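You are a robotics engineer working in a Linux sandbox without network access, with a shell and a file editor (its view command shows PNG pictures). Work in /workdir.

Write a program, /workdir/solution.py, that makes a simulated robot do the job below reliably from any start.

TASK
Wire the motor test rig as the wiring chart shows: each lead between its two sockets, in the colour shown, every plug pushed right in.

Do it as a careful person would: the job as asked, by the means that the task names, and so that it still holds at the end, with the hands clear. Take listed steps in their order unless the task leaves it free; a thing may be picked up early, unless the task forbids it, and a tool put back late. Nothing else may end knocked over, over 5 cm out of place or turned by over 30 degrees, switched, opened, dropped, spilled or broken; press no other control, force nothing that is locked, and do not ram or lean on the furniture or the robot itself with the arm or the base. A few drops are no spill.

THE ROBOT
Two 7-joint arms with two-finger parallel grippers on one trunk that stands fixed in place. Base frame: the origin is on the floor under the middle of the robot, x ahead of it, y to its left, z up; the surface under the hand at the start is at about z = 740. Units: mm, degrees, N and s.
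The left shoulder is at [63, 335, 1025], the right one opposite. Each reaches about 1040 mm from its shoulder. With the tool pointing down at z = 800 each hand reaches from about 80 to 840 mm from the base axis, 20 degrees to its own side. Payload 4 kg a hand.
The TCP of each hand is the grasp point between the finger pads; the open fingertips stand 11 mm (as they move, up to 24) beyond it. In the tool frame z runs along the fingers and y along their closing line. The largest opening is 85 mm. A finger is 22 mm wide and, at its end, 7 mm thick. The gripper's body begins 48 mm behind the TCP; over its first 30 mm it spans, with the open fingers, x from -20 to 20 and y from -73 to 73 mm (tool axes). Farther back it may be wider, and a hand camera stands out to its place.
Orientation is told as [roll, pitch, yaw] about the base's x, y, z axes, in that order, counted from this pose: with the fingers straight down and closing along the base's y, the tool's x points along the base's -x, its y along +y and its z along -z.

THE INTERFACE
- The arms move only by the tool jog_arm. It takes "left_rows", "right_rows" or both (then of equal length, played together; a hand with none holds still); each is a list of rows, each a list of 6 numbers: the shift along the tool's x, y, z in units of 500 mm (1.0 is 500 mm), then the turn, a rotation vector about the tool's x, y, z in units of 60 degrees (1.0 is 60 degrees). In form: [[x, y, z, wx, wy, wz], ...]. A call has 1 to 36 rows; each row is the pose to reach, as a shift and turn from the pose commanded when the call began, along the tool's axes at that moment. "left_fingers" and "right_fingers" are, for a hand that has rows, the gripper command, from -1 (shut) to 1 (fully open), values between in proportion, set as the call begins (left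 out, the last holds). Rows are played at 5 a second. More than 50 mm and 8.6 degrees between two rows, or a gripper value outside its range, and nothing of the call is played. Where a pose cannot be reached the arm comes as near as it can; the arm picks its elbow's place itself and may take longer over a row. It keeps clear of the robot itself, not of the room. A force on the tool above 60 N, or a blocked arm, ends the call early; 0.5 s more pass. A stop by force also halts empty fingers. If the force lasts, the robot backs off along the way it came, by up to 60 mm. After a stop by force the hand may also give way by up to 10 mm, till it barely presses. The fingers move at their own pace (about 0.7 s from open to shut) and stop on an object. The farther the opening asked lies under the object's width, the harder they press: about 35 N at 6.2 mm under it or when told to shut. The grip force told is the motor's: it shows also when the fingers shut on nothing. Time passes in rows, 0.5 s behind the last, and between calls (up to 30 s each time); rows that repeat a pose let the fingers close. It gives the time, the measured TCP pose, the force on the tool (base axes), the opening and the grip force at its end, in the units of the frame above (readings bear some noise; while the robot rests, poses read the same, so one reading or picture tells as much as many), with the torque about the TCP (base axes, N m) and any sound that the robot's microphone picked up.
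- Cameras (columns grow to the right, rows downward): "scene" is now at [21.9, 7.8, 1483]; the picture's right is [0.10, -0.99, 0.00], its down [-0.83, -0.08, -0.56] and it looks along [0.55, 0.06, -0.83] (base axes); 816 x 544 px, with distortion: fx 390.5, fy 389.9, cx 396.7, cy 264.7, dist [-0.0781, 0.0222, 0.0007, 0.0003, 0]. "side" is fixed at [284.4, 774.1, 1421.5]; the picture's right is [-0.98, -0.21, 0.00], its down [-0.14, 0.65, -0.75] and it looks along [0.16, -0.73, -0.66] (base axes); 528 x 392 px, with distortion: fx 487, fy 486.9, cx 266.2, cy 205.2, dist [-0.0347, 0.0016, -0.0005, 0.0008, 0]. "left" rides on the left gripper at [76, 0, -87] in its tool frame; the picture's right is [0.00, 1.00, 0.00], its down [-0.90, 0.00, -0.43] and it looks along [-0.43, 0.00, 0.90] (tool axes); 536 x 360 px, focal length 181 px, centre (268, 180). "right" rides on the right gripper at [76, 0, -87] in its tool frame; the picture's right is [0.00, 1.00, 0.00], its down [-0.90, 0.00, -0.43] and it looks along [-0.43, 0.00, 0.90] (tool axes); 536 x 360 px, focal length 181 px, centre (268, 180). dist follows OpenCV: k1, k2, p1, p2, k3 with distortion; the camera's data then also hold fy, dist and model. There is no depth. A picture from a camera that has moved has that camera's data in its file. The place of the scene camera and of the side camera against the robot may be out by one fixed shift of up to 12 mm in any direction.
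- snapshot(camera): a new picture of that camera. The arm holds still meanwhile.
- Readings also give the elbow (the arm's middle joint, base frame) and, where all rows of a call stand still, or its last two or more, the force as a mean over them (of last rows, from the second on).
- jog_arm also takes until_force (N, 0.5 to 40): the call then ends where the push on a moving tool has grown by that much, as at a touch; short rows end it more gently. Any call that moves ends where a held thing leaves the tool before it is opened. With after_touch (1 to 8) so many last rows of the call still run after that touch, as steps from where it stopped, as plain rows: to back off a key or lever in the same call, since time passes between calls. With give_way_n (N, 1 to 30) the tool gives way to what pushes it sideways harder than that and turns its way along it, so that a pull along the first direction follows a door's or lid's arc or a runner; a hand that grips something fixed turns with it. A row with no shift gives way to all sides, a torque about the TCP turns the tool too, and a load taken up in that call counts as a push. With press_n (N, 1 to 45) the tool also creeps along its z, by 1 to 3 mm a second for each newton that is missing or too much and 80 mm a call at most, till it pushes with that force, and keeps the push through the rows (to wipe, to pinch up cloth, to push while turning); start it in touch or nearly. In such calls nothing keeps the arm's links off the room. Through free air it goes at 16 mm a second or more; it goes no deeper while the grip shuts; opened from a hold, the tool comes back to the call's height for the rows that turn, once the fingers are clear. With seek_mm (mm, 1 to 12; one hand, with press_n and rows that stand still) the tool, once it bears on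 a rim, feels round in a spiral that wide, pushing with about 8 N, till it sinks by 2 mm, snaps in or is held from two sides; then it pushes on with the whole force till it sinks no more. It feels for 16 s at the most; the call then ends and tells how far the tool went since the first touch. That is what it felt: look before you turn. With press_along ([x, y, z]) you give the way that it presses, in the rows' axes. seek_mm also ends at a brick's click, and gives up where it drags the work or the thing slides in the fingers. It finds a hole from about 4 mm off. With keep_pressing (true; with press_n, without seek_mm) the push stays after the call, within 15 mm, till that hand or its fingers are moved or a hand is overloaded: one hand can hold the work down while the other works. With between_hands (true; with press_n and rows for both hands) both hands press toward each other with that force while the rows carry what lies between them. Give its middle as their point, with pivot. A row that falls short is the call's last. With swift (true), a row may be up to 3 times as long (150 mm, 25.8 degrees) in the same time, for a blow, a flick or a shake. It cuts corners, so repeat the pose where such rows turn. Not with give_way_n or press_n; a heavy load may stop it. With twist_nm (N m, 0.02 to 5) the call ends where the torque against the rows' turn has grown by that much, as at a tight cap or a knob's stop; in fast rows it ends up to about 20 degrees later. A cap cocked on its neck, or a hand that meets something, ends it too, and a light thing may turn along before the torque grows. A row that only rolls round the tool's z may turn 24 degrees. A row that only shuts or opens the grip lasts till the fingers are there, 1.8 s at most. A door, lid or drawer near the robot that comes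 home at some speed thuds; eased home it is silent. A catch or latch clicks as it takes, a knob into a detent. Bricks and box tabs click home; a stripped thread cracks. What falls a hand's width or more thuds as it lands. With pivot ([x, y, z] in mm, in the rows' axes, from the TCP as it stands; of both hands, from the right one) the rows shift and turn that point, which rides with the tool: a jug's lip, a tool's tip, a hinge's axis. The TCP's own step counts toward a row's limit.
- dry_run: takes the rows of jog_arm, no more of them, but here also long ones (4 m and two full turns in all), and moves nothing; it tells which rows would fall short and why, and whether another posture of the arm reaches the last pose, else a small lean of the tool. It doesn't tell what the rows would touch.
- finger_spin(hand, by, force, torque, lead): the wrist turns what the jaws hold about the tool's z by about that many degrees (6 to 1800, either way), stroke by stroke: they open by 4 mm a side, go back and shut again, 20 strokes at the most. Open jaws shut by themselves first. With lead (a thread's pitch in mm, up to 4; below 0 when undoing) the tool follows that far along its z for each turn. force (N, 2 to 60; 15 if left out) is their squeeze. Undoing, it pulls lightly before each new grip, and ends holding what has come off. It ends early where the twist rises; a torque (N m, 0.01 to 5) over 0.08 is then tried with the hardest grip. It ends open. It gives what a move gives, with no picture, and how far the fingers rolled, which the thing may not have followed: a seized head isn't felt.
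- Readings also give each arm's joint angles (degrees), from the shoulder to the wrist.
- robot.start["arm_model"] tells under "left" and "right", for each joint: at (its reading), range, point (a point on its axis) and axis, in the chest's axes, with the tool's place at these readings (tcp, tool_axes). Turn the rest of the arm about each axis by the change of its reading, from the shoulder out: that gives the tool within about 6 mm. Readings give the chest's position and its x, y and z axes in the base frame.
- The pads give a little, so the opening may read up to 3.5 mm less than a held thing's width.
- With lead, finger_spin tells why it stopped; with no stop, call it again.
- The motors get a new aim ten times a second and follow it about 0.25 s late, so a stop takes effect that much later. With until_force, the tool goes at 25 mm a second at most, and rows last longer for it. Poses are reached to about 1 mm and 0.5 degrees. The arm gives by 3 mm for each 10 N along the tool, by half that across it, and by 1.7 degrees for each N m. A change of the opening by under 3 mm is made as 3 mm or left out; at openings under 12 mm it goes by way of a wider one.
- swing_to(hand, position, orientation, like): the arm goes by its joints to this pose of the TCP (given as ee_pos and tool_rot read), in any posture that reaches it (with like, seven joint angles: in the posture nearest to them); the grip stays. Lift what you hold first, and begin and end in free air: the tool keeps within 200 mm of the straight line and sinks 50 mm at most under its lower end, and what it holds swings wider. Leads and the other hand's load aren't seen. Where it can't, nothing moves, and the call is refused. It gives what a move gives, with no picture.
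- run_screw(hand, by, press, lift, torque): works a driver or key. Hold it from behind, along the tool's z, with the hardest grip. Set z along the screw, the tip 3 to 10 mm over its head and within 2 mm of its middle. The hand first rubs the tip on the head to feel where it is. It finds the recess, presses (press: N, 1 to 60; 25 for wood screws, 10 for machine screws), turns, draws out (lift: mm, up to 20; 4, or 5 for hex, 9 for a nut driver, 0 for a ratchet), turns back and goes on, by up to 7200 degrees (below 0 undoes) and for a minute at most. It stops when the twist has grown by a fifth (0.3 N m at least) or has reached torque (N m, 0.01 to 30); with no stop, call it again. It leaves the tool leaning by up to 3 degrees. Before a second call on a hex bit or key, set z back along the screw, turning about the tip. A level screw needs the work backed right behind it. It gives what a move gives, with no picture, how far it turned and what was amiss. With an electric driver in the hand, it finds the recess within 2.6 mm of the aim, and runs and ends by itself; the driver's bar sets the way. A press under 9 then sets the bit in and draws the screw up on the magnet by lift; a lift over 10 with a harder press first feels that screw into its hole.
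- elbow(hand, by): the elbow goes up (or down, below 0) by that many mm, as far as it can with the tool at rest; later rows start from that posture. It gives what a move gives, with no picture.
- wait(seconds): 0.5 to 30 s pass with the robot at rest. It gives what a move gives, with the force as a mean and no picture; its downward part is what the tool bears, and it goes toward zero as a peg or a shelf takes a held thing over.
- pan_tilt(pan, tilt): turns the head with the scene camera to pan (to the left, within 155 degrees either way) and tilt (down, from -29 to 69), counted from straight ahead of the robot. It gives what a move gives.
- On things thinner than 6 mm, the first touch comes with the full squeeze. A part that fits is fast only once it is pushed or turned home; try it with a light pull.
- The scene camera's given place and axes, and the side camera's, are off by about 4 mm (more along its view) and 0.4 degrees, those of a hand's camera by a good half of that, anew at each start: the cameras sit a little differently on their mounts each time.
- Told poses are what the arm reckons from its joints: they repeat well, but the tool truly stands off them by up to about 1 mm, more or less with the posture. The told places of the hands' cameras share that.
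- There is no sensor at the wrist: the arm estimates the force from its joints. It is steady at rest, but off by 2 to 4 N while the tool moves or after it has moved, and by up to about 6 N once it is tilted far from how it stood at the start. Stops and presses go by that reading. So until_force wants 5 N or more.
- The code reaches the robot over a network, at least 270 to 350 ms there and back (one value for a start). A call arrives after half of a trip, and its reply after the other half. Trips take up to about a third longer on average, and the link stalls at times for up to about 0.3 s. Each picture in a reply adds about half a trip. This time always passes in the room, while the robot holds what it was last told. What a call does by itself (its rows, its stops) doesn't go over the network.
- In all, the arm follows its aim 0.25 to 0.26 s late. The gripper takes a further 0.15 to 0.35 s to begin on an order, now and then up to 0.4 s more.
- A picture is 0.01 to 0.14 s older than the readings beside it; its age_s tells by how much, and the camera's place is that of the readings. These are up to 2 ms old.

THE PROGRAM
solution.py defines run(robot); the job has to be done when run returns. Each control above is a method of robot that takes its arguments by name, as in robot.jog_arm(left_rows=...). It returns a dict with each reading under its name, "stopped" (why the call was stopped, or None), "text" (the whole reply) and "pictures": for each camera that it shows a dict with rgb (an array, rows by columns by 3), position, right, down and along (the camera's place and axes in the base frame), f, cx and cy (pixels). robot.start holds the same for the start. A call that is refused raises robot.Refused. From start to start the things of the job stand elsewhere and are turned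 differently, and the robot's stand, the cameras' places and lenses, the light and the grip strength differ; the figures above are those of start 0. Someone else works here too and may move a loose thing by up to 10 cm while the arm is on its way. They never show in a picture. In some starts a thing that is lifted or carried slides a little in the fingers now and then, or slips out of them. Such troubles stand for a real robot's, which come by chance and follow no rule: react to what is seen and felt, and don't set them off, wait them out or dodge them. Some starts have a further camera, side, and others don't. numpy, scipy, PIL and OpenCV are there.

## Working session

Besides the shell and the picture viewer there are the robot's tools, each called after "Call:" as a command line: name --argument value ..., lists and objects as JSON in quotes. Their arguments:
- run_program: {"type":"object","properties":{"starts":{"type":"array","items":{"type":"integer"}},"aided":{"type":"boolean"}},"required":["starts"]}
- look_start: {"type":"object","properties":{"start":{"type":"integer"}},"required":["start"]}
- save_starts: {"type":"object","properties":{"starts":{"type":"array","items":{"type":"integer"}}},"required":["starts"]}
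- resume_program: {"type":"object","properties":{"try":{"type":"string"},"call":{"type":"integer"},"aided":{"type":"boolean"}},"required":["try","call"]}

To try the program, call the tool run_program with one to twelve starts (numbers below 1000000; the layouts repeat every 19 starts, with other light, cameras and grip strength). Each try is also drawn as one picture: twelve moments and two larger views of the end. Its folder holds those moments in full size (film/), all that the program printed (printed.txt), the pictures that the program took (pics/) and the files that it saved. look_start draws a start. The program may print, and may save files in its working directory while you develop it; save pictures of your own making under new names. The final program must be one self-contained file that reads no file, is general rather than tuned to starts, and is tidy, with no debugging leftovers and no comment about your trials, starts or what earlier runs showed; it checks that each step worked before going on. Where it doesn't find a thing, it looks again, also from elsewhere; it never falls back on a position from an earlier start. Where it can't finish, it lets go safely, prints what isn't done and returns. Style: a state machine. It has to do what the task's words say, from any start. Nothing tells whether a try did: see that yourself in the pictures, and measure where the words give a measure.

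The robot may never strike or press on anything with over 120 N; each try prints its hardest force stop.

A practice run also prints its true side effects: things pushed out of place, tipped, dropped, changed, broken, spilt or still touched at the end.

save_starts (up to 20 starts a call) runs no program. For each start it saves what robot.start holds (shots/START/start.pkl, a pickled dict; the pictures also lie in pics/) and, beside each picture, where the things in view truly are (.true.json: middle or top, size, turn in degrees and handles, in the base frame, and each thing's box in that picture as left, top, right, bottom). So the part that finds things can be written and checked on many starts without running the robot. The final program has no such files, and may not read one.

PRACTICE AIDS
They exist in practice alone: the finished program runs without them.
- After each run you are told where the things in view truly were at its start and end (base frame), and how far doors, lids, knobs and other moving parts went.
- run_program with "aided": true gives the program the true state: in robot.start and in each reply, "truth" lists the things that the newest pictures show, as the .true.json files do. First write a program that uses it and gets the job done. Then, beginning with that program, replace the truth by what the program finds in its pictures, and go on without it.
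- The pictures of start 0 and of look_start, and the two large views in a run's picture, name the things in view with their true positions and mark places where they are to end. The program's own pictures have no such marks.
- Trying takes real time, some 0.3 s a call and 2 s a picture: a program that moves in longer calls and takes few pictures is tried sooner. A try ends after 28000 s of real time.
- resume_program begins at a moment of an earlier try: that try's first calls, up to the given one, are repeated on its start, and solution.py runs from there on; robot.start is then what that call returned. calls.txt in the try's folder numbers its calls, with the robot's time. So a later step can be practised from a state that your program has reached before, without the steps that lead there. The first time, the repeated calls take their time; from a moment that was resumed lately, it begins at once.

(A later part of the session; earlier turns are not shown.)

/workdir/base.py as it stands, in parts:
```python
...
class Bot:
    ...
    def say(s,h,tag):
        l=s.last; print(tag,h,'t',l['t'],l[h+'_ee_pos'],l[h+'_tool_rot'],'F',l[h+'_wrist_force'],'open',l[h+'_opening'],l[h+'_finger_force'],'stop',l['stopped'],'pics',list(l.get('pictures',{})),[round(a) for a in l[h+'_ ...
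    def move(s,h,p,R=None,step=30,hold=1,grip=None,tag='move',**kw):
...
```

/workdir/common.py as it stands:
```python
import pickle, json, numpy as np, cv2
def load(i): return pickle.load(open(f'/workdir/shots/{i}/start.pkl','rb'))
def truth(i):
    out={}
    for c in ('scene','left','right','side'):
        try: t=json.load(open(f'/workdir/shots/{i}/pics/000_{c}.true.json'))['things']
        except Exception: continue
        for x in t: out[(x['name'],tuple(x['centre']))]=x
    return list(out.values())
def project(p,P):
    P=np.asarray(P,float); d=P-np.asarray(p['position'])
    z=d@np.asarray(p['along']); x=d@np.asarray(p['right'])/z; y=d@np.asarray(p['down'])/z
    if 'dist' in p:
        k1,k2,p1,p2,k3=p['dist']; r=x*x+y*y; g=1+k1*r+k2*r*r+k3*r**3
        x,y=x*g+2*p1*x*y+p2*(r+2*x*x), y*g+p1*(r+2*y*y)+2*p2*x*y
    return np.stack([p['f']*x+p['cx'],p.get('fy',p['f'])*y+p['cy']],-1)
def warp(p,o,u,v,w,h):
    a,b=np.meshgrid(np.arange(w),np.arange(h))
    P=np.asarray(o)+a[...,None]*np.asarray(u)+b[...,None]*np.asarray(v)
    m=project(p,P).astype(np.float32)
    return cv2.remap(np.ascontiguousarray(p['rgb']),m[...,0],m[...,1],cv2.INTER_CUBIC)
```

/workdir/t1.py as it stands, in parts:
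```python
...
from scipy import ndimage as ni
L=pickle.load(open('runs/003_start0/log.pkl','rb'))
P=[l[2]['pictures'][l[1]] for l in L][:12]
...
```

View /workdir/v/a.png

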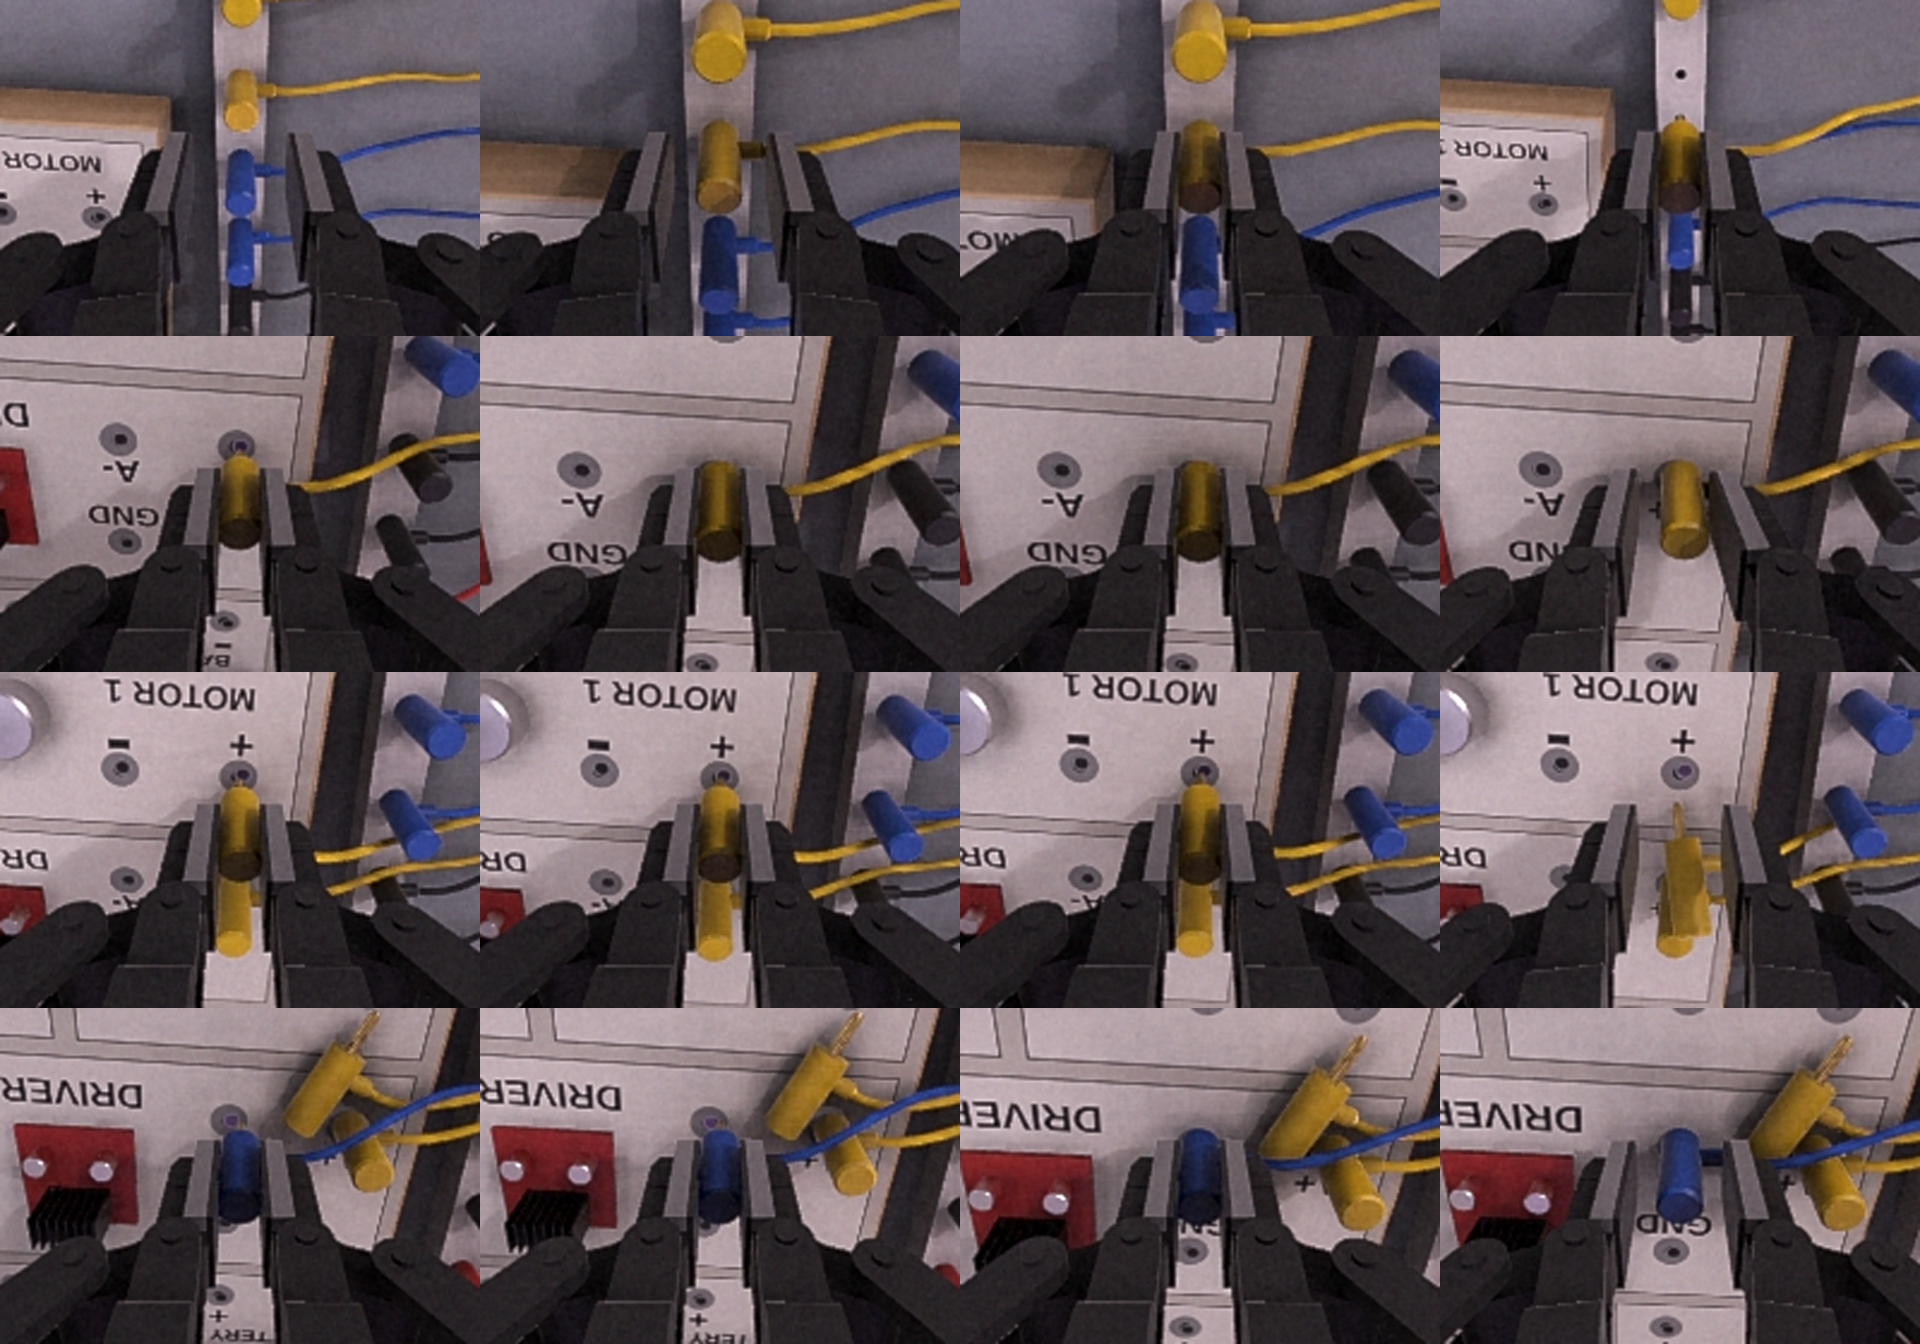

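View /workdir/runs/004_start0/film.png

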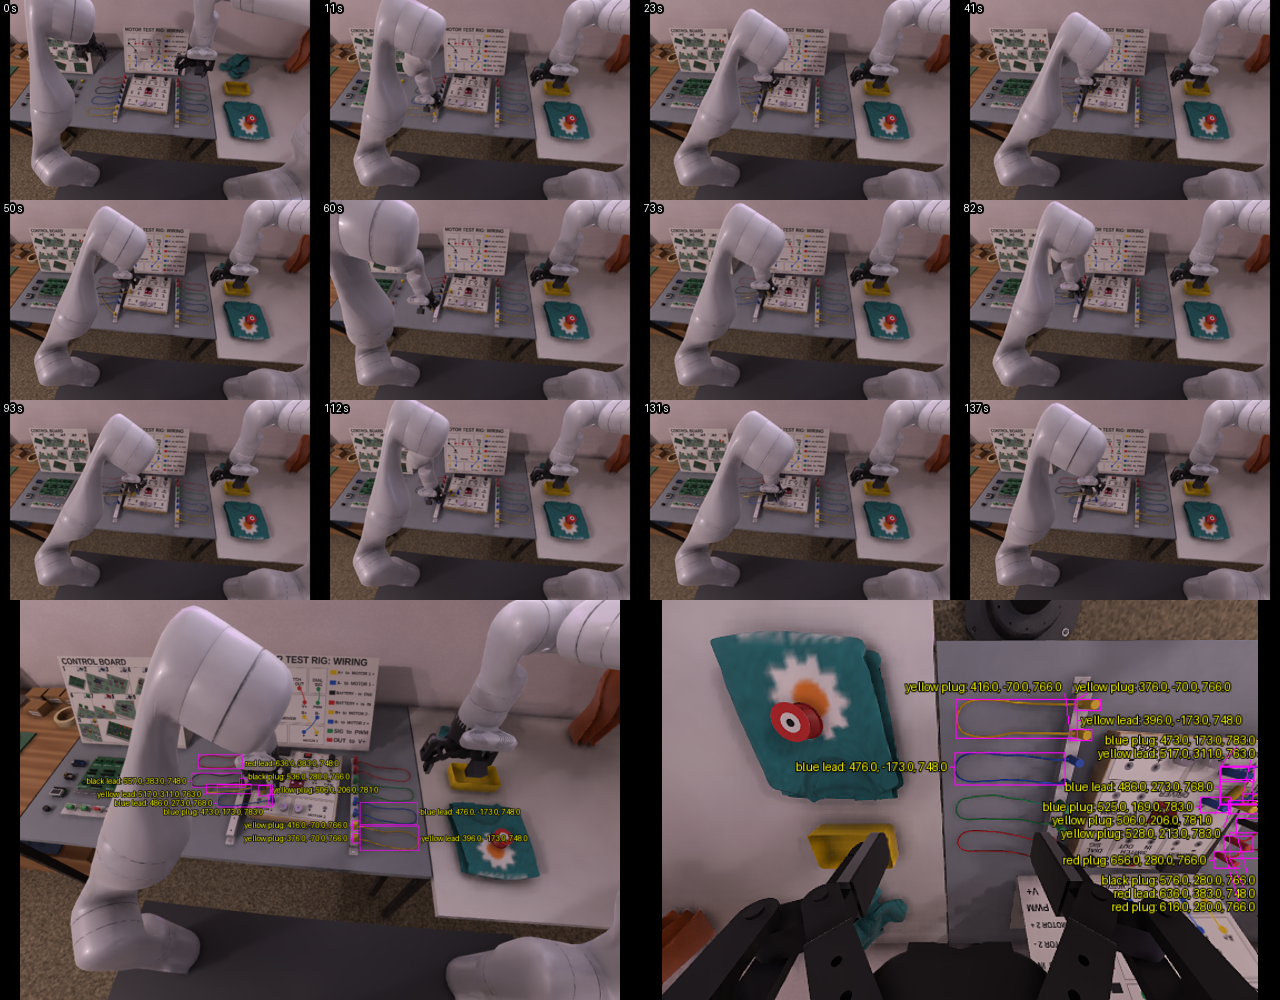

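```bash
cd /workdir; cat > t2.py <<'E'
from common import *
L=pickle.load(open('runs/003_start0/log.pkl','rb'))
from scipy.spatial.transform import Rotation as Rot
def corr(p,d):
    A=np.stack([p['right'],p['down'],p['along']],1); q=dict(p); q['position']=p['position']+A@d[:3]
    A=A@Rot.from_rotvec(d[3:6],degrees=True).as_matrix(); q['right'],q['down'],q['along']=A.T
    return q
D=np.array([.95,.81,.3,-.13,-.19,-.16])
p=corr(L[15][2]['pictures']['left'],D)
a=warp(p,[430,280,815],[1/8,0,0],[0,0,-1/8],1100,640)
def grid(a,x0,z0):
    for z in range(740,815,10): cv2.line(a,(0,int((815-z)*8)),(a.shape[1],int((815-z)*8)),(0,255,0),1); cv2.putText(a,str(z),(0,int((815-z)*8)),0,.5,(0,255,0))
    return a
ims=[]
for i in (15,):
    p=corr(L[i][2]['pictures']['left'],D); im=cv2.resize(p['rgb'],None,fx=6,fy=6,interpolation=cv2.INTER_CUBIC)
    t=np.linspace(0,2*np.pi,40)
    for x in (456,496,536,576):
        for z in (758,790):
            m=project(p,np.c_[x+6.5*np.cos(t),280+6.5*np.sin(t),z+0*t]); cv2.polylines(im,[((m+.5)*6).astype(np.int32)],True,(0,255,0),1)
    ims.append(im[850:1500,0:1300])
L=pickle.load(open('runs/004_start0/log.pkl','rb'))
p=corr(L[30][2]['pictures']['left'],D); print(L[30][3]['left_ee_pos'])
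ims.append(cv2.resize(p['rgb'][130:230,235:365],None,fx=10,fy=10,interpolation=cv2.INTER_CUBIC))
cv2.imwrite('v/a.png',np.vstack(ims)[...,::-1])
for i in range(0,34,2):
    d=load(i); p=d['pictures']['left']; o=[]
    for t in truth(i):
        if 'plug' in t['name'] and t['centre'][1]==truth(i)[1]['centre'][1] and len(o)<8:
            m=project(p,np.array(t['centre'])+[0,0,14]).round().astype(int)
            if 0<m[1]<195: o.append(t['name'][:3]+str(p['rgb'][m[1],m[0]]))
    print(i,o[::2],np.percentile(p['rgb'][:190].reshape(-1,3),[50,97],axis=0).tolist())
E
python3 t2.py
```

```text
[525.4, 173.0, 827.8]
0 ['yel[222 168  46]', 'blu[ 61  85 174]', 'bla[56 48 60]', 'red[178  50  56]'] [[125.0, 116.0, 128.0], [210.0, 189.0, 196.0]]
2 ['yel[255 218 105]', 'blu[ 91 108 198]'] [[137.0, 111.0, 89.0], [250.0, 225.0, 226.0]]
4 ['yel[213 161  77]', 'blu[112 107 156]'] [[128.0, 104.0, 88.0], [200.0, 168.0, 159.0]]
6 ['yel[224 165  68]', 'blu[ 64  72 135]'] [[109.0, 86.0, 70.0], [207.83000000000175, 176.83000000000175, 177.0]]
8 ['yel[215 164 104]', 'blu[ 91  93 146]', 'bla[88 71 79]'] [[125.0, 107.0, 105.0], [211.0, 184.0, 180.0]]
10 ['yel[249 187  58]', 'blu[ 96 106 182]'] [[152.0, 119.0, 103.0], [233.0, 191.0, 184.0]]
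12 ['yel[195 147  44]', 'blu[ 54  69 142]', 'bla[47 41 46]'] [[114.0, 101.0, 109.0], [187.0, 167.0, 170.0]]
14 ['yel[203 145  37]', 'blu[ 59  72 143]', 'bla[46 37 43]'] [[121.0, 102.0, 102.0], [189.0, 161.0, 156.0]]
16 ['yel[137  96  20]', 'blu[34 44 93]', 'bla[34 25 30]'] [[80.0, 69.0, 72.0], [132.0, 111.0, 109.0]]
18 ['yel[146 103  54]', 'blu[ 88  83 121]', 'bla[79 62 60]', 'red[169  67  64]'] [[133.0, 114.0, 108.0], [199.0, 167.0, 152.0]]
20 ['yel[205 152  59]'] [[91.0, 71.0, 55.0], [136.0, 118.0, 121.0]]
22 ['yel[233 173  56]', 'blu[ 74  92 180]', 'bla[61 52 60]'] [[145.0, 129.0, 140.0], [228.0, 198.0, 201.0]]
24 ['yel[222 172  62]', 'blu[ 67  84 167]', 'bla[64 55 65]'] [[129.0, 118.0, 132.0], [205.0, 184.0, 193.0]]
26 ['yel[182 139  53]', 'blu[ 48  67 148]', 'bla[35 29 38]'] [[115.0, 104.0, 119.0], [182.0, 164.0, 177.0]]
28 ['yel[180 136  66]', 'blu[ 55  61 127]', 'bla[46 36 42]'] [[103.0, 89.0, 86.0], [174.0, 154.0, 157.0]]
30 ['yel[214 153  63]', 'blu[ 66  75 146]'] [[114.0, 89.0, 81.0], [199.0, 167.0, 166.0]]
32 ['yel[135 100  46]', 'blu[ 48  60 121]', 'bla[45 35 42]'] [[101.0, 91.0, 99.0], [166.0, 144.0, 146.0]]
```

View /workdir/v/a.png

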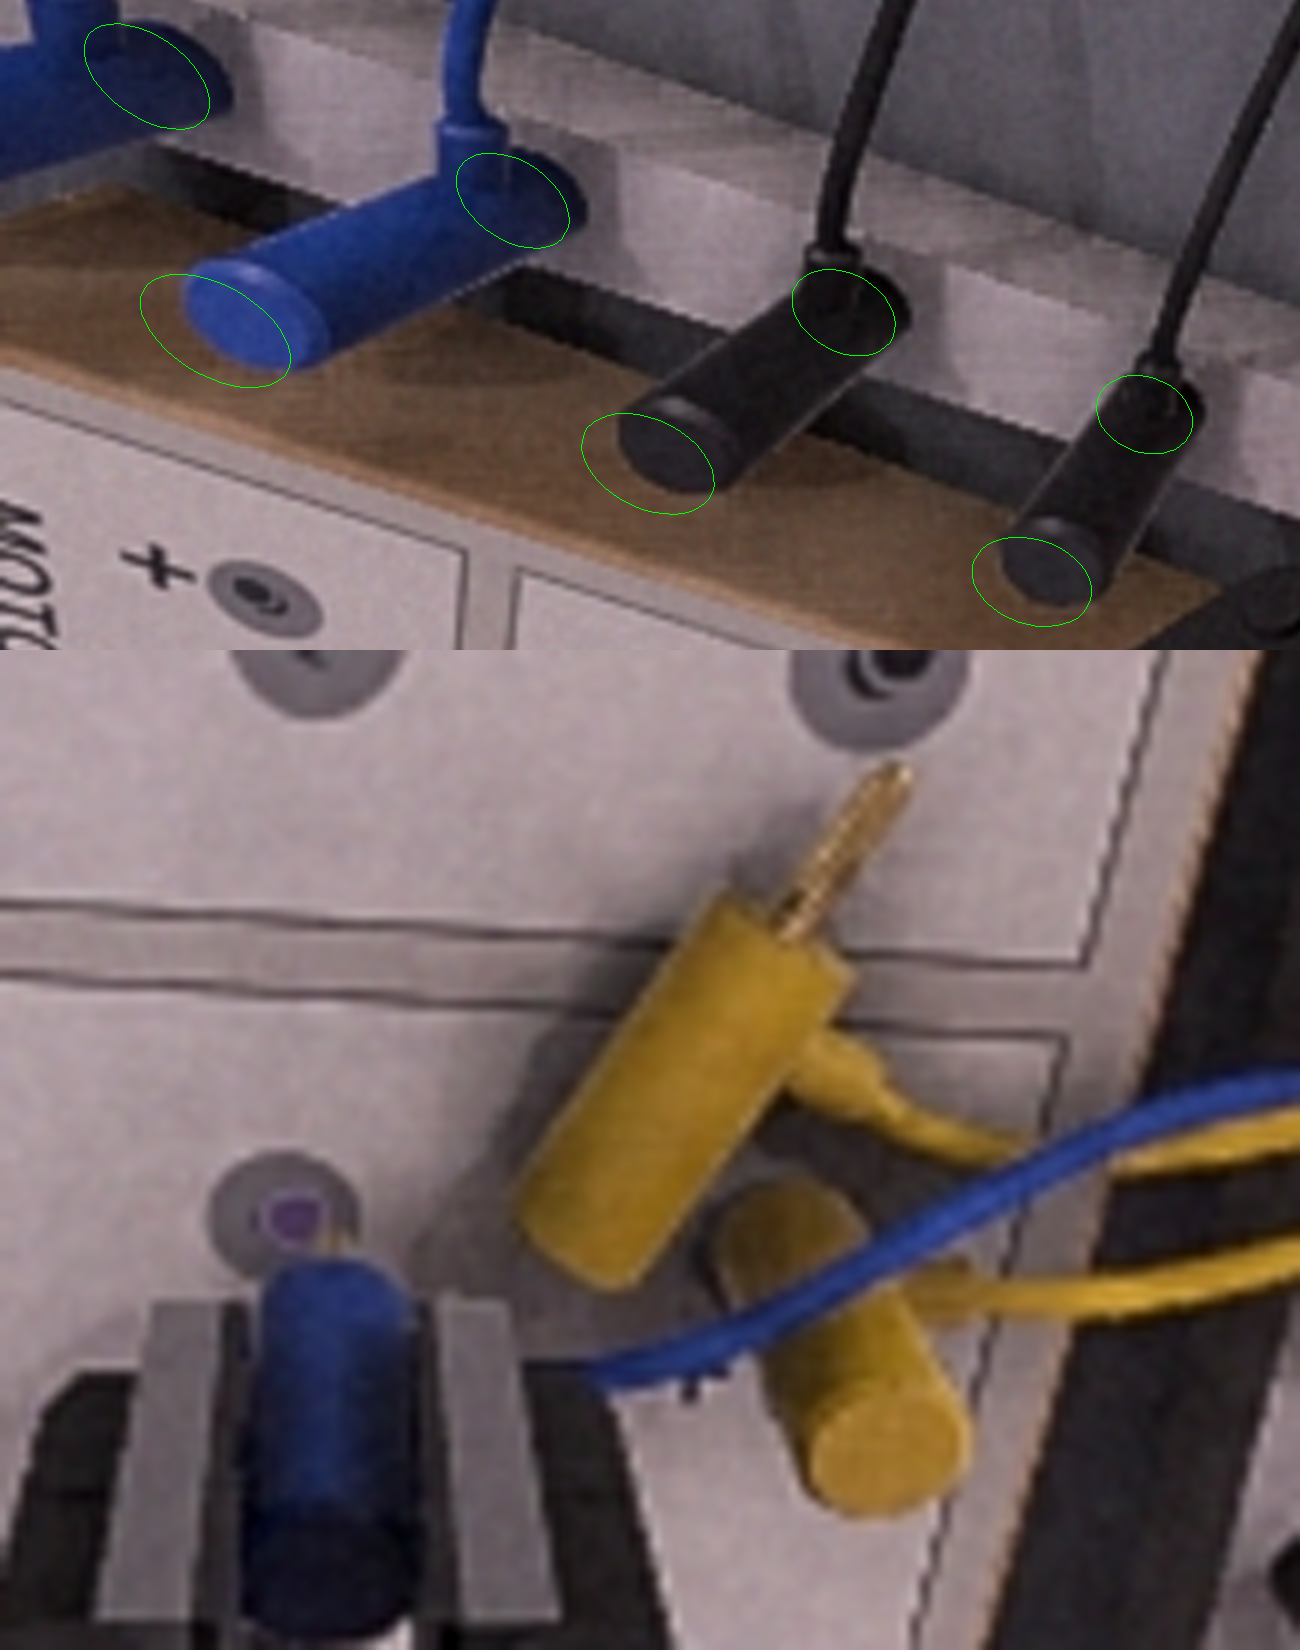

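```bash
cd /workdir; mkdir -p src; cat > src/a_head.py <<'E'
"""Wire the motor test rig as its wiring chart shows.

Lengths are mm, angles degrees, and places are in the robot's base frame unless said otherwise.
"""
import cv2
import numpy as np
from scipy import ndimage
from scipy.optimize import least_squares
from scipy.spatial.transform import Rotation

# The rig's board: sockets as (away from the user, to the left), from the middle of the driver's row.
SOCKETS = {
    "BATTERY -": (90.6, 98.5), "BATTERY +": (90.6, 55.1), "IN": (90.6, 5.8), "OUT": (90.6, -37.6),
    "SIG": (90.6, -98.5), "GND": (47.2, 55.1), "V+": (47.2, -55.1), "PWM": (47.2, -98.5),
    "A+": (0.0, 98.5), "A-": (0.0, 55.1), "B+": (0.0, -55.1), "B-": (0.0, -98.5),
    "MOTOR 1 +": (-51.3, 98.5), "MOTOR 1 -": (-51.3, 55.1),
    "MOTOR 2 +": (-51.3, -55.1), "MOTOR 2 -": (-51.3, -98.5),
}
DRIVER = (27.0, 0.0)            # middle of the red driver module
RING_RADIUS = 6.9               # the grey ring round a socket
BOARD_HEIGHT = 35.0
TABLE_GUESS = 740.0

# The racks and the plugs.
RACK_HEIGHT, RACK_PITCH, RACK_SLOTS = 18.0, 40.0, 8
PLUG_RADIUS, BODY_LENGTH, PIN_LENGTH = 6.5, 32.0, 15.0
COLOURS = ("yellow", "blue", "green", "red", "black")

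# The gripper.
FINGER_REACH = 22.5             # nearly shut fingertips, beyond the TCP
GRIP_DEPTH = 18.0               # how much of a plug's body the pads cover
GRIP_OPENING = 27.0
CAMERA_IN_TOOL = np.array([76.0, 0.0, -87.0])

UP = np.array([0.0, 0.0, 1.0])
TOOL_DOWN = np.diag([-1.0, 1.0, -1.0])


def unit(v):
    return np.asarray(v, float) / np.linalg.norm(v, axis=-1, keepdims=True)


def heading(angle):
    """The level unit vector at this angle from the base's x."""
    a = np.radians(angle)
    return np.stack([np.cos(a), np.sin(a), np.zeros_like(a)], -1)


def bearing(v):
    return float(np.degrees(np.arctan2(v[1], v[0])))


def turn(axis, angle):
    return Rotation.from_rotvec(np.asarray(axis, float) * angle, degrees=True).as_matrix()


def tool_axes(yaw, pitch=0.0, roll=0.0):
    """The tool's axes as columns. A positive pitch lifts the camera's side away from the table."""
    return Rotation.from_euler("xyz", [roll, pitch, yaw], degrees=True).as_matrix() @ TOOL_DOWN


def ramp(x, low, high):
    return np.clip((x - low) / (high - low), 0.0, 1.0)


E
cat > src/b_view.py <<'E'
# ---------------------------------------------------------------------------------------- pictures

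class View:
    """A picture with its camera. `mount` corrects the camera's told place (shift, turn; own axes)."""

    def __init__(self, picture, mount=np.zeros(6), white=None):
        self.picture = picture
        self.rgb = np.asarray(picture["rgb"], np.float32)
        self.white = white
        self._maps = {}
        self.set_mount(mount)

    def set_mount(self, mount):
        told = np.stack([self.picture[k] for k in ("right", "down", "along")], 1)
        self.position = np.asarray(self.picture["position"], float) + told @ mount[:3]
        self.axes = told @ Rotation.from_rotvec(mount[3:], degrees=True).as_matrix()

    def project(self, points):
        p = self.picture
        d = (np.asarray(points, float) - self.position) @ self.axes
        depth = np.maximum(d[..., 2], 1e-3)
        x, y = np.clip(d[..., 0] / depth, -3, 3), np.clip(d[..., 1] / depth, -3, 3)
        if p.get("dist") is not None:
            k1, k2, p1, p2, k3 = p["dist"]
            r = x * x + y * y
            gain = 1 + k1 * r + k2 * r ** 2 + k3 * r ** 3
            x, y = (x * gain + 2 * p1 * x * y + p2 * (r + 2 * x * x),
                    y * gain + p1 * (r + 2 * y * y) + 2 * p2 * x * y)
        return np.stack([p["f"] * x + p["cx"], p.get("fy", p["f"]) * y + p["cy"]], -1)

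    def on_level(self, pixels, z):
        """Where the rays of a hand camera's pixels meet the level z."""
        p = self.picture
        xy = (np.asarray(pixels, float) - [p["cx"], p["cy"]]) / p["f"]
        rays = np.concatenate([xy, np.ones_like(xy[..., :1])], -1) @ self.axes.T
        return self.position + rays * ((z - self.position[2]) / rays[..., 2:])

    def sees(self, points, margin=2):
        uv = self.project(points)
        size = np.array(self.rgb.shape[1::-1])
        return np.all((uv >= margin) & (uv < size - margin - 1), -1)

    def sample(self, image, points):
        """The image's values at these places; 0 outside the picture."""
        uv = self.project(points)
        coords = [uv[..., 1], uv[..., 0]]
        if image.ndim == 2:
            return ndimage.map_coordinates(image, coords, order=1)
        return np.stack([ndimage.map_coordinates(image[..., k], coords, order=1) for k in range(3)], -1)

    @property
    def grey(self):
        if "grey" not in self._maps:
            self._maps["grey"] = self.rgb.mean(2)
        return self._maps["grey"]

    def likeness(self, colour):
        if colour not in self._maps:
            smooth = cv2.GaussianBlur(self.rgb, (0, 0), 0.6)
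            self._maps[colour] = likeness(smooth / self.white, colour).astype(np.float32)
        return self._maps[colour]


def likeness(rgb, colour):
    """How much each pixel (white is 1, 1, 1) looks like the colour, from 0 to 1."""
    r, g, b = rgb[..., 0], rgb[..., 1], rgb[..., 2]
    top = np.maximum(np.maximum(r, g), b)
    scale = top + 0.04
    if colour == "yellow":
        return ramp((np.minimum(r, g) - b) / scale, 0.22, 0.45)
    if colour == "red":
        return ramp((r - np.maximum(g, b)) / scale, 0.25, 0.5) * ramp(np.abs(g - b) / scale, 0.3, 0.15)
    if colour == "blue":
        return ramp((b - np.maximum(r, g)) / scale, 0.12, 0.3)
    if colour == "green":
        return ramp((g - np.maximum(r, b)) / scale, 0.08, 0.28)
    spread = top - np.minimum(np.minimum(r, g), b)
    return ramp(top, 0.5, 0.28) * ramp(spread, 0.14, 0.07)


def level_grid(x_range, y_range, z, step):
    x, y = np.meshgrid(np.arange(*x_range, step), np.arange(*y_range, step), indexing="ij")
    return np.stack([x, y, np.full_like(x, z, dtype=float)], -1)


E
cat > src/c_board.py <<'E'
# --------------------------------------------------------------------------------------- the board

class Board:
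    """The pose of the board's top."""

    def __init__(self, x, y, z, yaw):
        self.origin, self.yaw = np.array([x, y, z], float), float(yaw)

    @property
    def pose(self):
        return np.r_[self.origin, self.yaw]

    @property
    def table(self):
        return self.origin[2] - BOARD_HEIGHT

    def place(self, local):
        local = np.asarray(local, float)
        return self.origin + local[..., :1] * heading(self.yaw) + local[..., 1:2] * heading(self.yaw + 90)

    def local(self, points):
        d = np.asarray(points, float) - self.origin
        return np.stack([d @ heading(self.yaw), d @ heading(self.yaw + 90), d[..., 2]], -1)

    def socket(self, name):
        return self.place(SOCKETS[name])


def search_board(view, x_range, y_range, z):
    """Match the pattern of sockets and the red driver anywhere in the area. Gives (board, score)."""
    step = 2.0
    grid = level_grid(x_range, y_range, z, step)
    rgb = view.sample(view.rgb, grid).astype(np.float32) + 8
    grey = np.log(rgb.mean(2))
    around = cv2.morphologyEx(cv2.blur(grey, (2, 2)), cv2.MORPH_CLOSE, np.ones((9, 9)), anchor=(4, 4))
    spots = np.clip(around - cv2.blur(grey, (5, 5)), 0, 0.4) / 0.4
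    spots = spots - cv2.blur(spots, (13, 13))
    red = cv2.blur(ramp((rgb[..., 0] - rgb[..., 1:].max(2)) / rgb[..., 0], 0.3, 0.5), (19, 19))
    marks = [(spots, at, 1.0) for at in SOCKETS.values()] + [(red, DRIVER, 5.0)]
    best = (-np.inf, None)
    for yaw in np.arange(-30, 30.1, 1.5):
        frame, score = Board(0, 0, 0, yaw), 0
        for image, at, weight in marks:
            shift = np.round(frame.place(at)[:2] / step)
            score = score + weight * ndimage.shift(image, -shift, order=0)
        i = np.unravel_index(np.argmax(score), score.shape)
        if score[i] > best[0]:
            best = (score[i], Board(*grid[i], yaw))
    return best[1], float(best[0])


def find_ring(view, guess):
    """The pixel of the middle of the socket ring near the guess, or None if no clean ring is there."""
    spokes = heading(np.arange(0, 360, 10.0))
    design = np.c_[spokes[:, :2], np.ones(len(spokes))]
    middle = np.array(guess, float)
    for reach in (3.6, 2.6, 2.0, 2.0):
        radii = RING_RADIUS + np.arange(-reach, reach + 0.01, 0.25)
        points = middle + spokes[:, None] * radii[None, :, None]
        if not view.sees(points).all():
            return None
        profile = ndimage.gaussian_filter1d(view.sample(view.grey, points), 1.0, axis=1)
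        rise = np.diff(profile, axis=1)
        near_peak = np.abs(np.arange(rise.shape[1]) - rise.argmax(1)[:, None]) <= 4
        weight = np.clip(rise - 0.5 * rise.max(1, keepdims=True), 0, None) * near_peak
        edge = (weight * (radii[1:] + radii[:-1]) / 2).sum(1) / (weight.sum(1) + 1e-9)
        good = np.ones(len(spokes), bool)
        for _ in range(3):
            fit = np.linalg.lstsq(design[good], edge[good], rcond=None)[0]
            error = np.abs(edge - design @ fit)
            good = error < max(0.25, 2.5 * np.median(error))
        middle[:2] += fit[:2]
    contrast = np.median(profile[:, 2] / (profile[:, -1] + 1e-9))
    if (error < 0.4).sum() < 28 or abs(fit[2] - RING_RADIUS) > 0.6 or not 0.4 < contrast < 0.87:
        return None
    return view.project(middle)


def find_rings(view, board):
    found = {name: find_ring(view, board.socket(name)) for name in SOCKETS}
    return {name: pixel for name, pixel in found.items() if pixel is not None}


def fit_board(view, rings, board, free_height=False):
    """Move the board so that its sockets fall on the rings that were found."""
    local = np.array([SOCKETS[name] for name in rings])
    pixels = np.array(list(rings.values()))
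    slack = np.array([20.0, 20.0, 20.0 if free_height else 0.4, 1.0])

    def misfit(pose):
        error = view.project(Board(*pose).place(local)) - pixels
        return np.r_[error.ravel() / 0.15, (pose - board.pose) / slack]

    return Board(*least_squares(misfit, board.pose, loss="soft_l1").x)


def calibrate(views, rings, board):
    """Find how a hand camera sits on its mount, and the board, from views in different attitudes."""
    def misfit(x):
        pose, errors = Board(*x[6:10]), [x[:3] / 3.0, x[3:6] / 0.3, x[10:] / 0.3]
        for view, found, wobble in zip(views, rings, x[10:].reshape(-1, 3)):
            view.set_mount(x[:6])
            if found:
                places = pose.place([SOCKETS[name] for name in found]) + wobble
                errors.append((view.project(places) - np.array(list(found.values()))).ravel() / 0.12)
        return np.concatenate(errors)

    x = least_squares(misfit, np.r_[np.zeros(6), board.pose, np.zeros(3 * len(views))], loss="soft_l1").x
    misfit(x)
    return x[:6], Board(*x[6:10])


def paper_white(view, board, names):
    """The colour of the board's white print round these sockets."""
    points = np.array([board.socket(name) for name in names])[:, None] + 10 * heading(np.arange(0, 360, 20.0))
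    return np.percentile(view.sample(view.rgb, points).reshape(-1, 3), 70, axis=0)


E
cat > src/d_plugs.py <<'E'
# --------------------------------------------------------------------------------------- the plugs

def outline(view, foot, axis, grow):
    """Points round a plug's body as the view sees it, `grow` outside its edge.

    `foot` is the middle of the body's end at the pin and `axis` points from there to its top.
    """
    foot = np.asarray(foot, float)[..., None, :]
    axis = np.asarray(axis, float)[..., None, :]
    sight = unit(foot + axis * BODY_LENGTH / 2 - view.position)
    side = unit(np.cross(sight, axis) + 1e-9)
    ahead = np.cross(axis, side)
    lengthwise = np.cross(side, sight)
    towards_top = np.sign((lengthwise * axis).sum(-1, keepdims=True) + 1e-9)
    facing = np.sign((ahead * lengthwise).sum(-1, keepdims=True) + 1e-9) * towards_top
    arc = np.radians(np.linspace(-75, 75, 7))[:, None]
    rim = PLUG_RADIUS * (np.sin(arc) * side + np.cos(arc) * ahead * facing)
    rim = rim + grow * (np.sin(arc) * side + np.cos(arc) * lengthwise * towards_top)
    flank = foot + axis * np.linspace(2, BODY_LENGTH - 2, 6)[:, None]
    edge = (PLUG_RADIUS + grow) * side
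    return np.concatenate([foot - rim, foot + axis * BODY_LENGTH + rim, flank + edge, flank - edge], -2)


def plug_score(view, colour, foot, axis=UP, band=1.5):
    """How well a plug of the colour in this pose matches the picture, up to 1."""
    image = view.likeness(colour)
    inside = view.sample(image, outline(view, foot, axis, -band))
    core = view.sample(image, outline(view, foot, axis, -4.5))
    outside = view.sample(image, outline(view, foot, axis, band))
    return 0.6 * inside.mean(-1) + 0.4 * core.mean(-1) - outside.mean(-1)


def fit_standing(views, colour, guess, reach=4.0):
    """The foot of the upright plug near the guess, and its score."""
    best = np.array(guess, float)
    for span, step in ((reach, 1.0), (1.0, 0.2)):
        feet = best + level_grid((-span, span + 0.01), (-span, span + 0.01), 0, step).reshape(-1, 3)
        score = np.mean([plug_score(view, colour, feet) for view in views], 0)
        weight = np.clip(score - score.max() + 0.02, 0, None)
        best = feet[np.argmax(score)] if step == 1.0 else weight @ feet / weight.sum()
    return best, float(score.max())


def find_rack(views, board, side):
    """Find the row of plugs on one side of the board: its slots, and each pair's colour and score."""
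    step = 2.5
    x, y = board.origin[:2]
    grid = level_grid((x - 270, x + 290), sorted((y + side * 125, y + side * 290)), board.table + RACK_HEIGHT, step)
    maps = np.array([np.mean([plug_score(view, colour, grid, band=2.5) for view in views], 0) for colour in COLOURS])
    best = (-np.inf,)
    for yaw in np.arange(-15, 15.1, 0.5):
        offsets = np.arange(RACK_SLOTS)[:, None] * RACK_PITCH * heading(yaw)
        slots = np.array([ndimage.shift(maps, np.r_[0, -np.round(o[:2] / step)], order=0) for o in offsets])
        pairs = (slots[::2] + slots[1::2]) / 2
        total = pairs.max(1).sum(0)
        i, j = np.unravel_index(np.argmax(total), total.shape)
        if total[i, j] > best[0]:
            best = (total[i, j], grid[i, j] + offsets, pairs[:, :, i, j])
    colours = [COLOURS[k] for k in best[2].argmax(1)]
    fits = [fit_standing(views, colours[k // 2], slot) for k, slot in enumerate(best[1])]
    feet, scores = np.array([f[0] for f in fits]), np.array([f[1] for f in fits])
    index = np.arange(RACK_SLOTS)
    line = np.polyfit(index, feet, 1, w=np.clip(scores - 0.25, 0.01, None))
    return line[1] + index[:, None] * line[0], colours, scores


E
cat > src/e_hand.py <<'E'
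# ---------------------------------------------------------------------------------------- the arms

class Hand:
    """One arm with its gripper and camera."""

    def __init__(self, robot, name):
        self.robot, self.name = robot, name
        self.side = 1 if name == "left" else -1
        self.shoulder = np.array([63.0, 335.0 * self.side, 1025.0])
        self.mount, self.white = np.zeros(6), None
        self.reply = robot.start
        self.aim = (self.position, self.axes)

    @property
    def position(self):
        return np.array(self.reply[self.name + "_ee_pos"], float)

    @property
    def axes(self):
        roll, pitch, yaw = self.reply[self.name + "_tool_rot"]
        return tool_axes(yaw, pitch, roll)

    @property
    def opening(self):
        return self.reply[self.name + "_opening"]

    def rows_through(self, poses, step):
        origin, frame = self.aim
        rows, (p0, r0) = [], self.aim
        for p1, r1 in poses:
            swing = Rotation.from_matrix(r0.T @ r1).as_rotvec(degrees=True)
            count = int(np.ceil(max(np.linalg.norm(p1 - p0) / step, np.linalg.norm(swing) / 7.5, 1e-6)))
            for share in np.arange(1, count + 1) / count:
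                shift = frame.T @ (p0 + (p1 - p0) * share - origin)
                angle = Rotation.from_matrix(frame.T @ r0 @ turn(swing, share)).as_rotvec(degrees=True)
                rows.append([float(v) for v in np.r_[shift / 500, angle / 60]])
            p0, r0 = p1, r1
        return rows

    def jog(self, rows, goal, **options):
        """Play rows that end at the goal. True if the tool got there."""
        self.reply = self.robot.jog_arm(**{self.name + "_rows": rows}, **options)
        off = np.linalg.norm(self.position - goal[0])
        twist = np.degrees(Rotation.from_matrix(self.axes.T @ goal[1]).magnitude())
        arrived = not self.reply["stopped"] and off < 2.5 and twist < 1.5
        self.aim = goal if arrived else (self.position, self.axes)
        return arrived

    def move(self, *poses, step=35.0, **options):
        """Go through the poses, each a place or (place, axes)."""
        path, axes = [], self.aim[1]
        for pose in poses:
            place, axes = pose if isinstance(pose, tuple) else (pose, axes)
            path.append((np.array(place, float), axes))
        return self.jog(self.rows_through(path, step), path[-1], **options)

    def grip(self, opening):
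        self.jog([[0.0] * 6], self.aim, **{self.name + "_fingers": float(np.clip(opening / 42.5 - 1, -1, 1))})

    def look(self):
        return View(self.robot.snapshot(camera=self.name)["pictures"][self.name], self.mount, self.white)

    def work_yaw(self, place):
        """A yaw at this place that leaves the last joint room to turn."""
        return -self.side * max(15.0, -self.side * bearing(place - self.shoulder) - 5.0)


E
cat > src/dev.py <<'E'


class _Rec:
    def __init__(s,robot):
        s._r=robot; s.start=robot.start; s.Refused=robot.Refused; s.log=[('start',{},robot.start)]
    def __getattr__(s,n):
        f=getattr(s._r,n)
        def g(**k):
            r=f(**k); s.log.append((n,k,r))
            if n=='jog_arm':
                h='left' if 'left_rows' in k else 'right'
                x=[l for l in r['text'].split('\n') if not l.startswith(('left_','right_','chest','head','t:','left joints','right joints'))]
                print('  #%d'%(len(s.log)-1),r['t'],h[0],r[h+'_ee_pos'],r[h+'_tool_rot'],'F',r[h+'_wrist_force'],'o',r[h+'_opening'],'j7',round(r[h+'_joint angles'][6]),{a:b for a,b in k.items() if 'rows' not in a} or '',' | '.join(l[:90] for l in x))
            else: print('  #%d'%(len(s.log)-1),n,k if n!='dry_run' else '',r['text'][:300] if n=='dry_run' else '')
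            return r
        return g
_run=run
def run(robot):
    import pickle
    r=_Rec(robot)
    try: _run(r)
    finally: pickle.dump(r.log,open('log.pkl','wb'))
E
cat > t3.py <<'E'
import time
from common import load,truth
exec(''.join(open(f'src/{n}.py').read() for n in ('a_head','b_view','c_board','d_plugs')))
for i in list(range(35))+[39,53,58,72]:
    d=load(i); y=[t for t in truth(i) if t['name']=='yellow plug'][0]['centre']; t=time.time()
    o=[]
    for c in ('scene','left','right'):
        b,s=search_board(View(d['pictures'][c]),(200,950),(-500,500),775); o.append((b.pose-[y[0],y[1]-175,0,0]).round(1).tolist()+[round(s,1)])
    print(i,o,round(time.time()-t,1))
E
python3 t3.py
```

```text
0 [[132.0, 1.0, 775.0, -3.0, 13.4], [144.0, 13.0, 775.0, -4.5, 13.8], [144.0, 7.0, 775.0, -3.0, 14.4]] 2.5
1 [[102.0, 3.0, 775.0, 0.0, 14.0], [106.0, 7.0, 775.0, -1.5, 12.5], [106.0, -1.0, 775.0, 0.0, 10.7]] 2.5
2 [[84.0, -11.0, 775.0, -1.5, 14.7], [92.0, -5.0, 775.0, -1.5, 14.3], [92.0, -7.0, 775.0, -1.5, 13.8]] 2.5
3 [[134.0, 3.0, 775.0, 3.0, 13.7], [134.0, -5.0, 775.0, 1.5, 13.8], [136.0, -11.0, 775.0, 4.5, 13.2]] 2.6
4 [[130.0, 3.0, 775.0, -3.0, 14.2], [130.0, -3.0, 775.0, -3.0, 12.3], [132.0, -3.0, 775.0, -4.5, 11.3]] 2.5
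5 [[78.0, 5.0, 775.0, 6.0, 12.5], [86.0, -3.0, 775.0, 6.0, 12.9], [84.0, -3.0, 775.0, 6.0, 13.8]] 2.5
6 [[88.0, -1.0, 775.0, 3.0, 13.1], [92.0, 3.0, 775.0, 3.0, 14.5], [92.0, -3.0, 775.0, 1.5, 12.4]] 2.5
7 [[98.0, 3.0, 775.0, -6.0, 14.1], [116.0, 9.0, 775.0, -4.5, 12.8], [114.0, 5.0, 775.0, -6.0, 14.0]] 2.4
8 [[122.0, 21.0, 775.0, 0.0, 13.4], [118.0, 17.0, 775.0, -1.5, 15.0], [118.0, 11.0, 775.0, 0.0, 13.3]] 2.2
9 [[130.0, -19.0, 775.0, -1.5, 13.5], [128.0, -13.0, 775.0, -1.5, 11.6], [130.0, -17.0, 775.0, 0.0, 14.1]] 2.2
10 [[140.0, -7.0, 775.0, -3.0, 13.5], [148.0, -3.0, 775.0, -3.0, 12.5], [148.0, -11.0, 775.0, -3.0, 12.7]] 2.2
11 [[86.0, 1.0, 775.0, -4.5, 13.5], [92.0, -3.0, 775.0, -4.5, 13.0], [92.0, -3.0, 775.0, -6.0, 14.7]] 2.2
12 [[96.0, 1.0, 775.0, 0.0, 14.2], [110.0, 1.0, 775.0, 0.0, 15.0], [106.0, -5.0, 775.0, 0.0, 13.7]] 2.2
13 [[116.0, -1.0, 775.0, 0.0, 14.2], [124.0, -9.0, 775.0, -1.5, 14.1], [120.0, -9.0, 775.0, -1.5, 13.3]] 2.2
14 [[82.0, -17.0, 775.0, -1.5, 13.5], [84.0, -7.0, 775.0, -1.5, 15.0], [84.0, -15.0, 775.0, -1.5, 13.9]] 2.2
15 [[94.0, -17.0, 775.0, 0.0, 13.5], [92.0, -15.0, 775.0, 1.5, 13.6], [94.0, -19.0, 775.0, 0.0, 13.5]] 2.3
16 [[130.0, 13.0, 775.0, -6.0, 13.9], [130.0, 9.0, 775.0, -7.5, 14.3], [124.0, 5.0, 775.0, -6.0, 12.8]] 2.4
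17 [[98.0, 11.0, 775.0, -1.5, 13.7], [86.0, 9.0, 775.0, -1.5, 15.0], [88.0, 9.0, 775.0, -1.5, 14.3]] 2.4
18 [[98.0, 3.0, 775.0, -3.0, 14.0], [102.0, -7.0, 775.0, -3.0, 15.2], [104.0, -3.0, 775.0, -3.0, 13.7]] 2.5
19 [[138.0, 3.0, 775.0, -4.5, 13.7], [144.0, 7.0, 775.0, -4.5, 13.9], [146.0, 7.0, 775.0, -3.0, 13.5]] 2.6
20 [[100.0, -1.0, 775.0, 0.0, 14.0], [108.0, 1.0, 775.0, 1.5, 9.9], [108.0, -1.0, 775.0, 0.0, 7.9]] 2.6
21 [[86.0, -5.0, 775.0, -1.5, 14.2], [90.0, -11.0, 775.0, 0.0, 12.8], [98.0, -13.0, 775.0, -1.5, 14.5]] 2.5
22 [[136.0, -3.0, 775.0, 3.0, 13.3], [138.0, 1.0, 775.0, 3.0, 14.2], [136.0, -7.0, 775.0, 1.5, 13.9]] 2.1
23 [[126.0, 1.0, 775.0, -4.5, 14.5], [134.0, 1.0, 775.0, -3.0, 14.0], [132.0, 1.0, 775.0, -4.5, 13.9]] 2.0
24 [[78.0, 3.0, 775.0, 6.0, 13.2], [86.0, -3.0, 775.0, 6.0, 14.2], [78.0, -5.0, 775.0, 6.0, 10.2]] 2.0
25 [[90.0, 1.0, 775.0, 3.0, 13.8], [84.0, -1.0, 775.0, 1.5, 11.2], [86.0, -1.0, 775.0, 1.5, 13.9]] 2.3
26 [[116.0, 7.0, 775.0, -4.5, 12.7], [116.0, 9.0, 775.0, -6.0, 13.2], [114.0, 7.0, 775.0, -6.0, 14.2]] 2.5
27 [[120.0, 13.0, 775.0, -1.5, 13.7], [126.0, 17.0, 775.0, -1.5, 14.3], [122.0, 15.0, 775.0, -1.5, 13.1]] 2.5
28 [[138.0, -15.0, 775.0, 0.0, 13.3], [126.0, -13.0, 775.0, 1.5, 13.8], [128.0, -15.0, 775.0, 0.0, 14.2]] 2.5
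29 [[152.0, -3.0, 775.0, -3.0, 14.5], [144.0, -3.0, 775.0, -3.0, 8.7], [146.0, -5.0, 775.0, -3.0, 13.3]] 2.4
30 [[86.0, 1.0, 775.0, -6.0, 13.5], [88.0, -3.0, 775.0, -4.5, 13.5], [90.0, -9.0, 775.0, -6.0, 13.6]] 2.4
31 [[98.0, -3.0, 775.0, 0.0, 13.5], [108.0, 3.0, 775.0, 0.0, 14.1], [108.0, -1.0, 775.0, 0.0, 12.9]] 2.5
32 [[120.0, -7.0, 775.0, 0.0, 13.6], [116.0, -9.0, 775.0, -1.5, 14.3], [118.0, -11.0, 775.0, -1.5, 13.0]] 2.0
33 [[88.0, -11.0, 775.0, -1.5, 13.7], [84.0, -11.0, 775.0, -1.5, 14.6], [78.0, -17.0, 775.0, 0.0, 12.9]] 2.0
34 [[88.0, -15.0, 775.0, 0.0, 14.3], [92.0, -11.0, 775.0, 0.0, 14.5], [96.0, -17.0, 775.0, 0.0, 12.3]] 2.0
39 [[92.0, 1.0, 775.0, 0.0, 14.6], [110.0, -3.0, 775.0, 1.5, 9.5], [112.0, -1.0, 775.0, 0.0, 9.2]] 2.5
53 [[96.0, -11.0, 775.0, 0.0, 13.6], [94.0, -17.0, 775.0, 0.0, 13.8], [94.0, -17.0, 775.0, 1.5, 14.2]] 2.5
58 [[96.0, -5.0, 775.0, 0.0, 14.6], [106.0, 1.0, 775.0, 0.0, 13.7], [108.0, 5.0, 775.0, 0.0, 12.7]] 2.1
72 [[92.0, -11.0, 775.0, 0.0, 13.3], [92.0, -15.0, 775.0, 0.0, 14.6], [96.0, -17.0, 775.0, 1.5, 13.6]] 2.1
```

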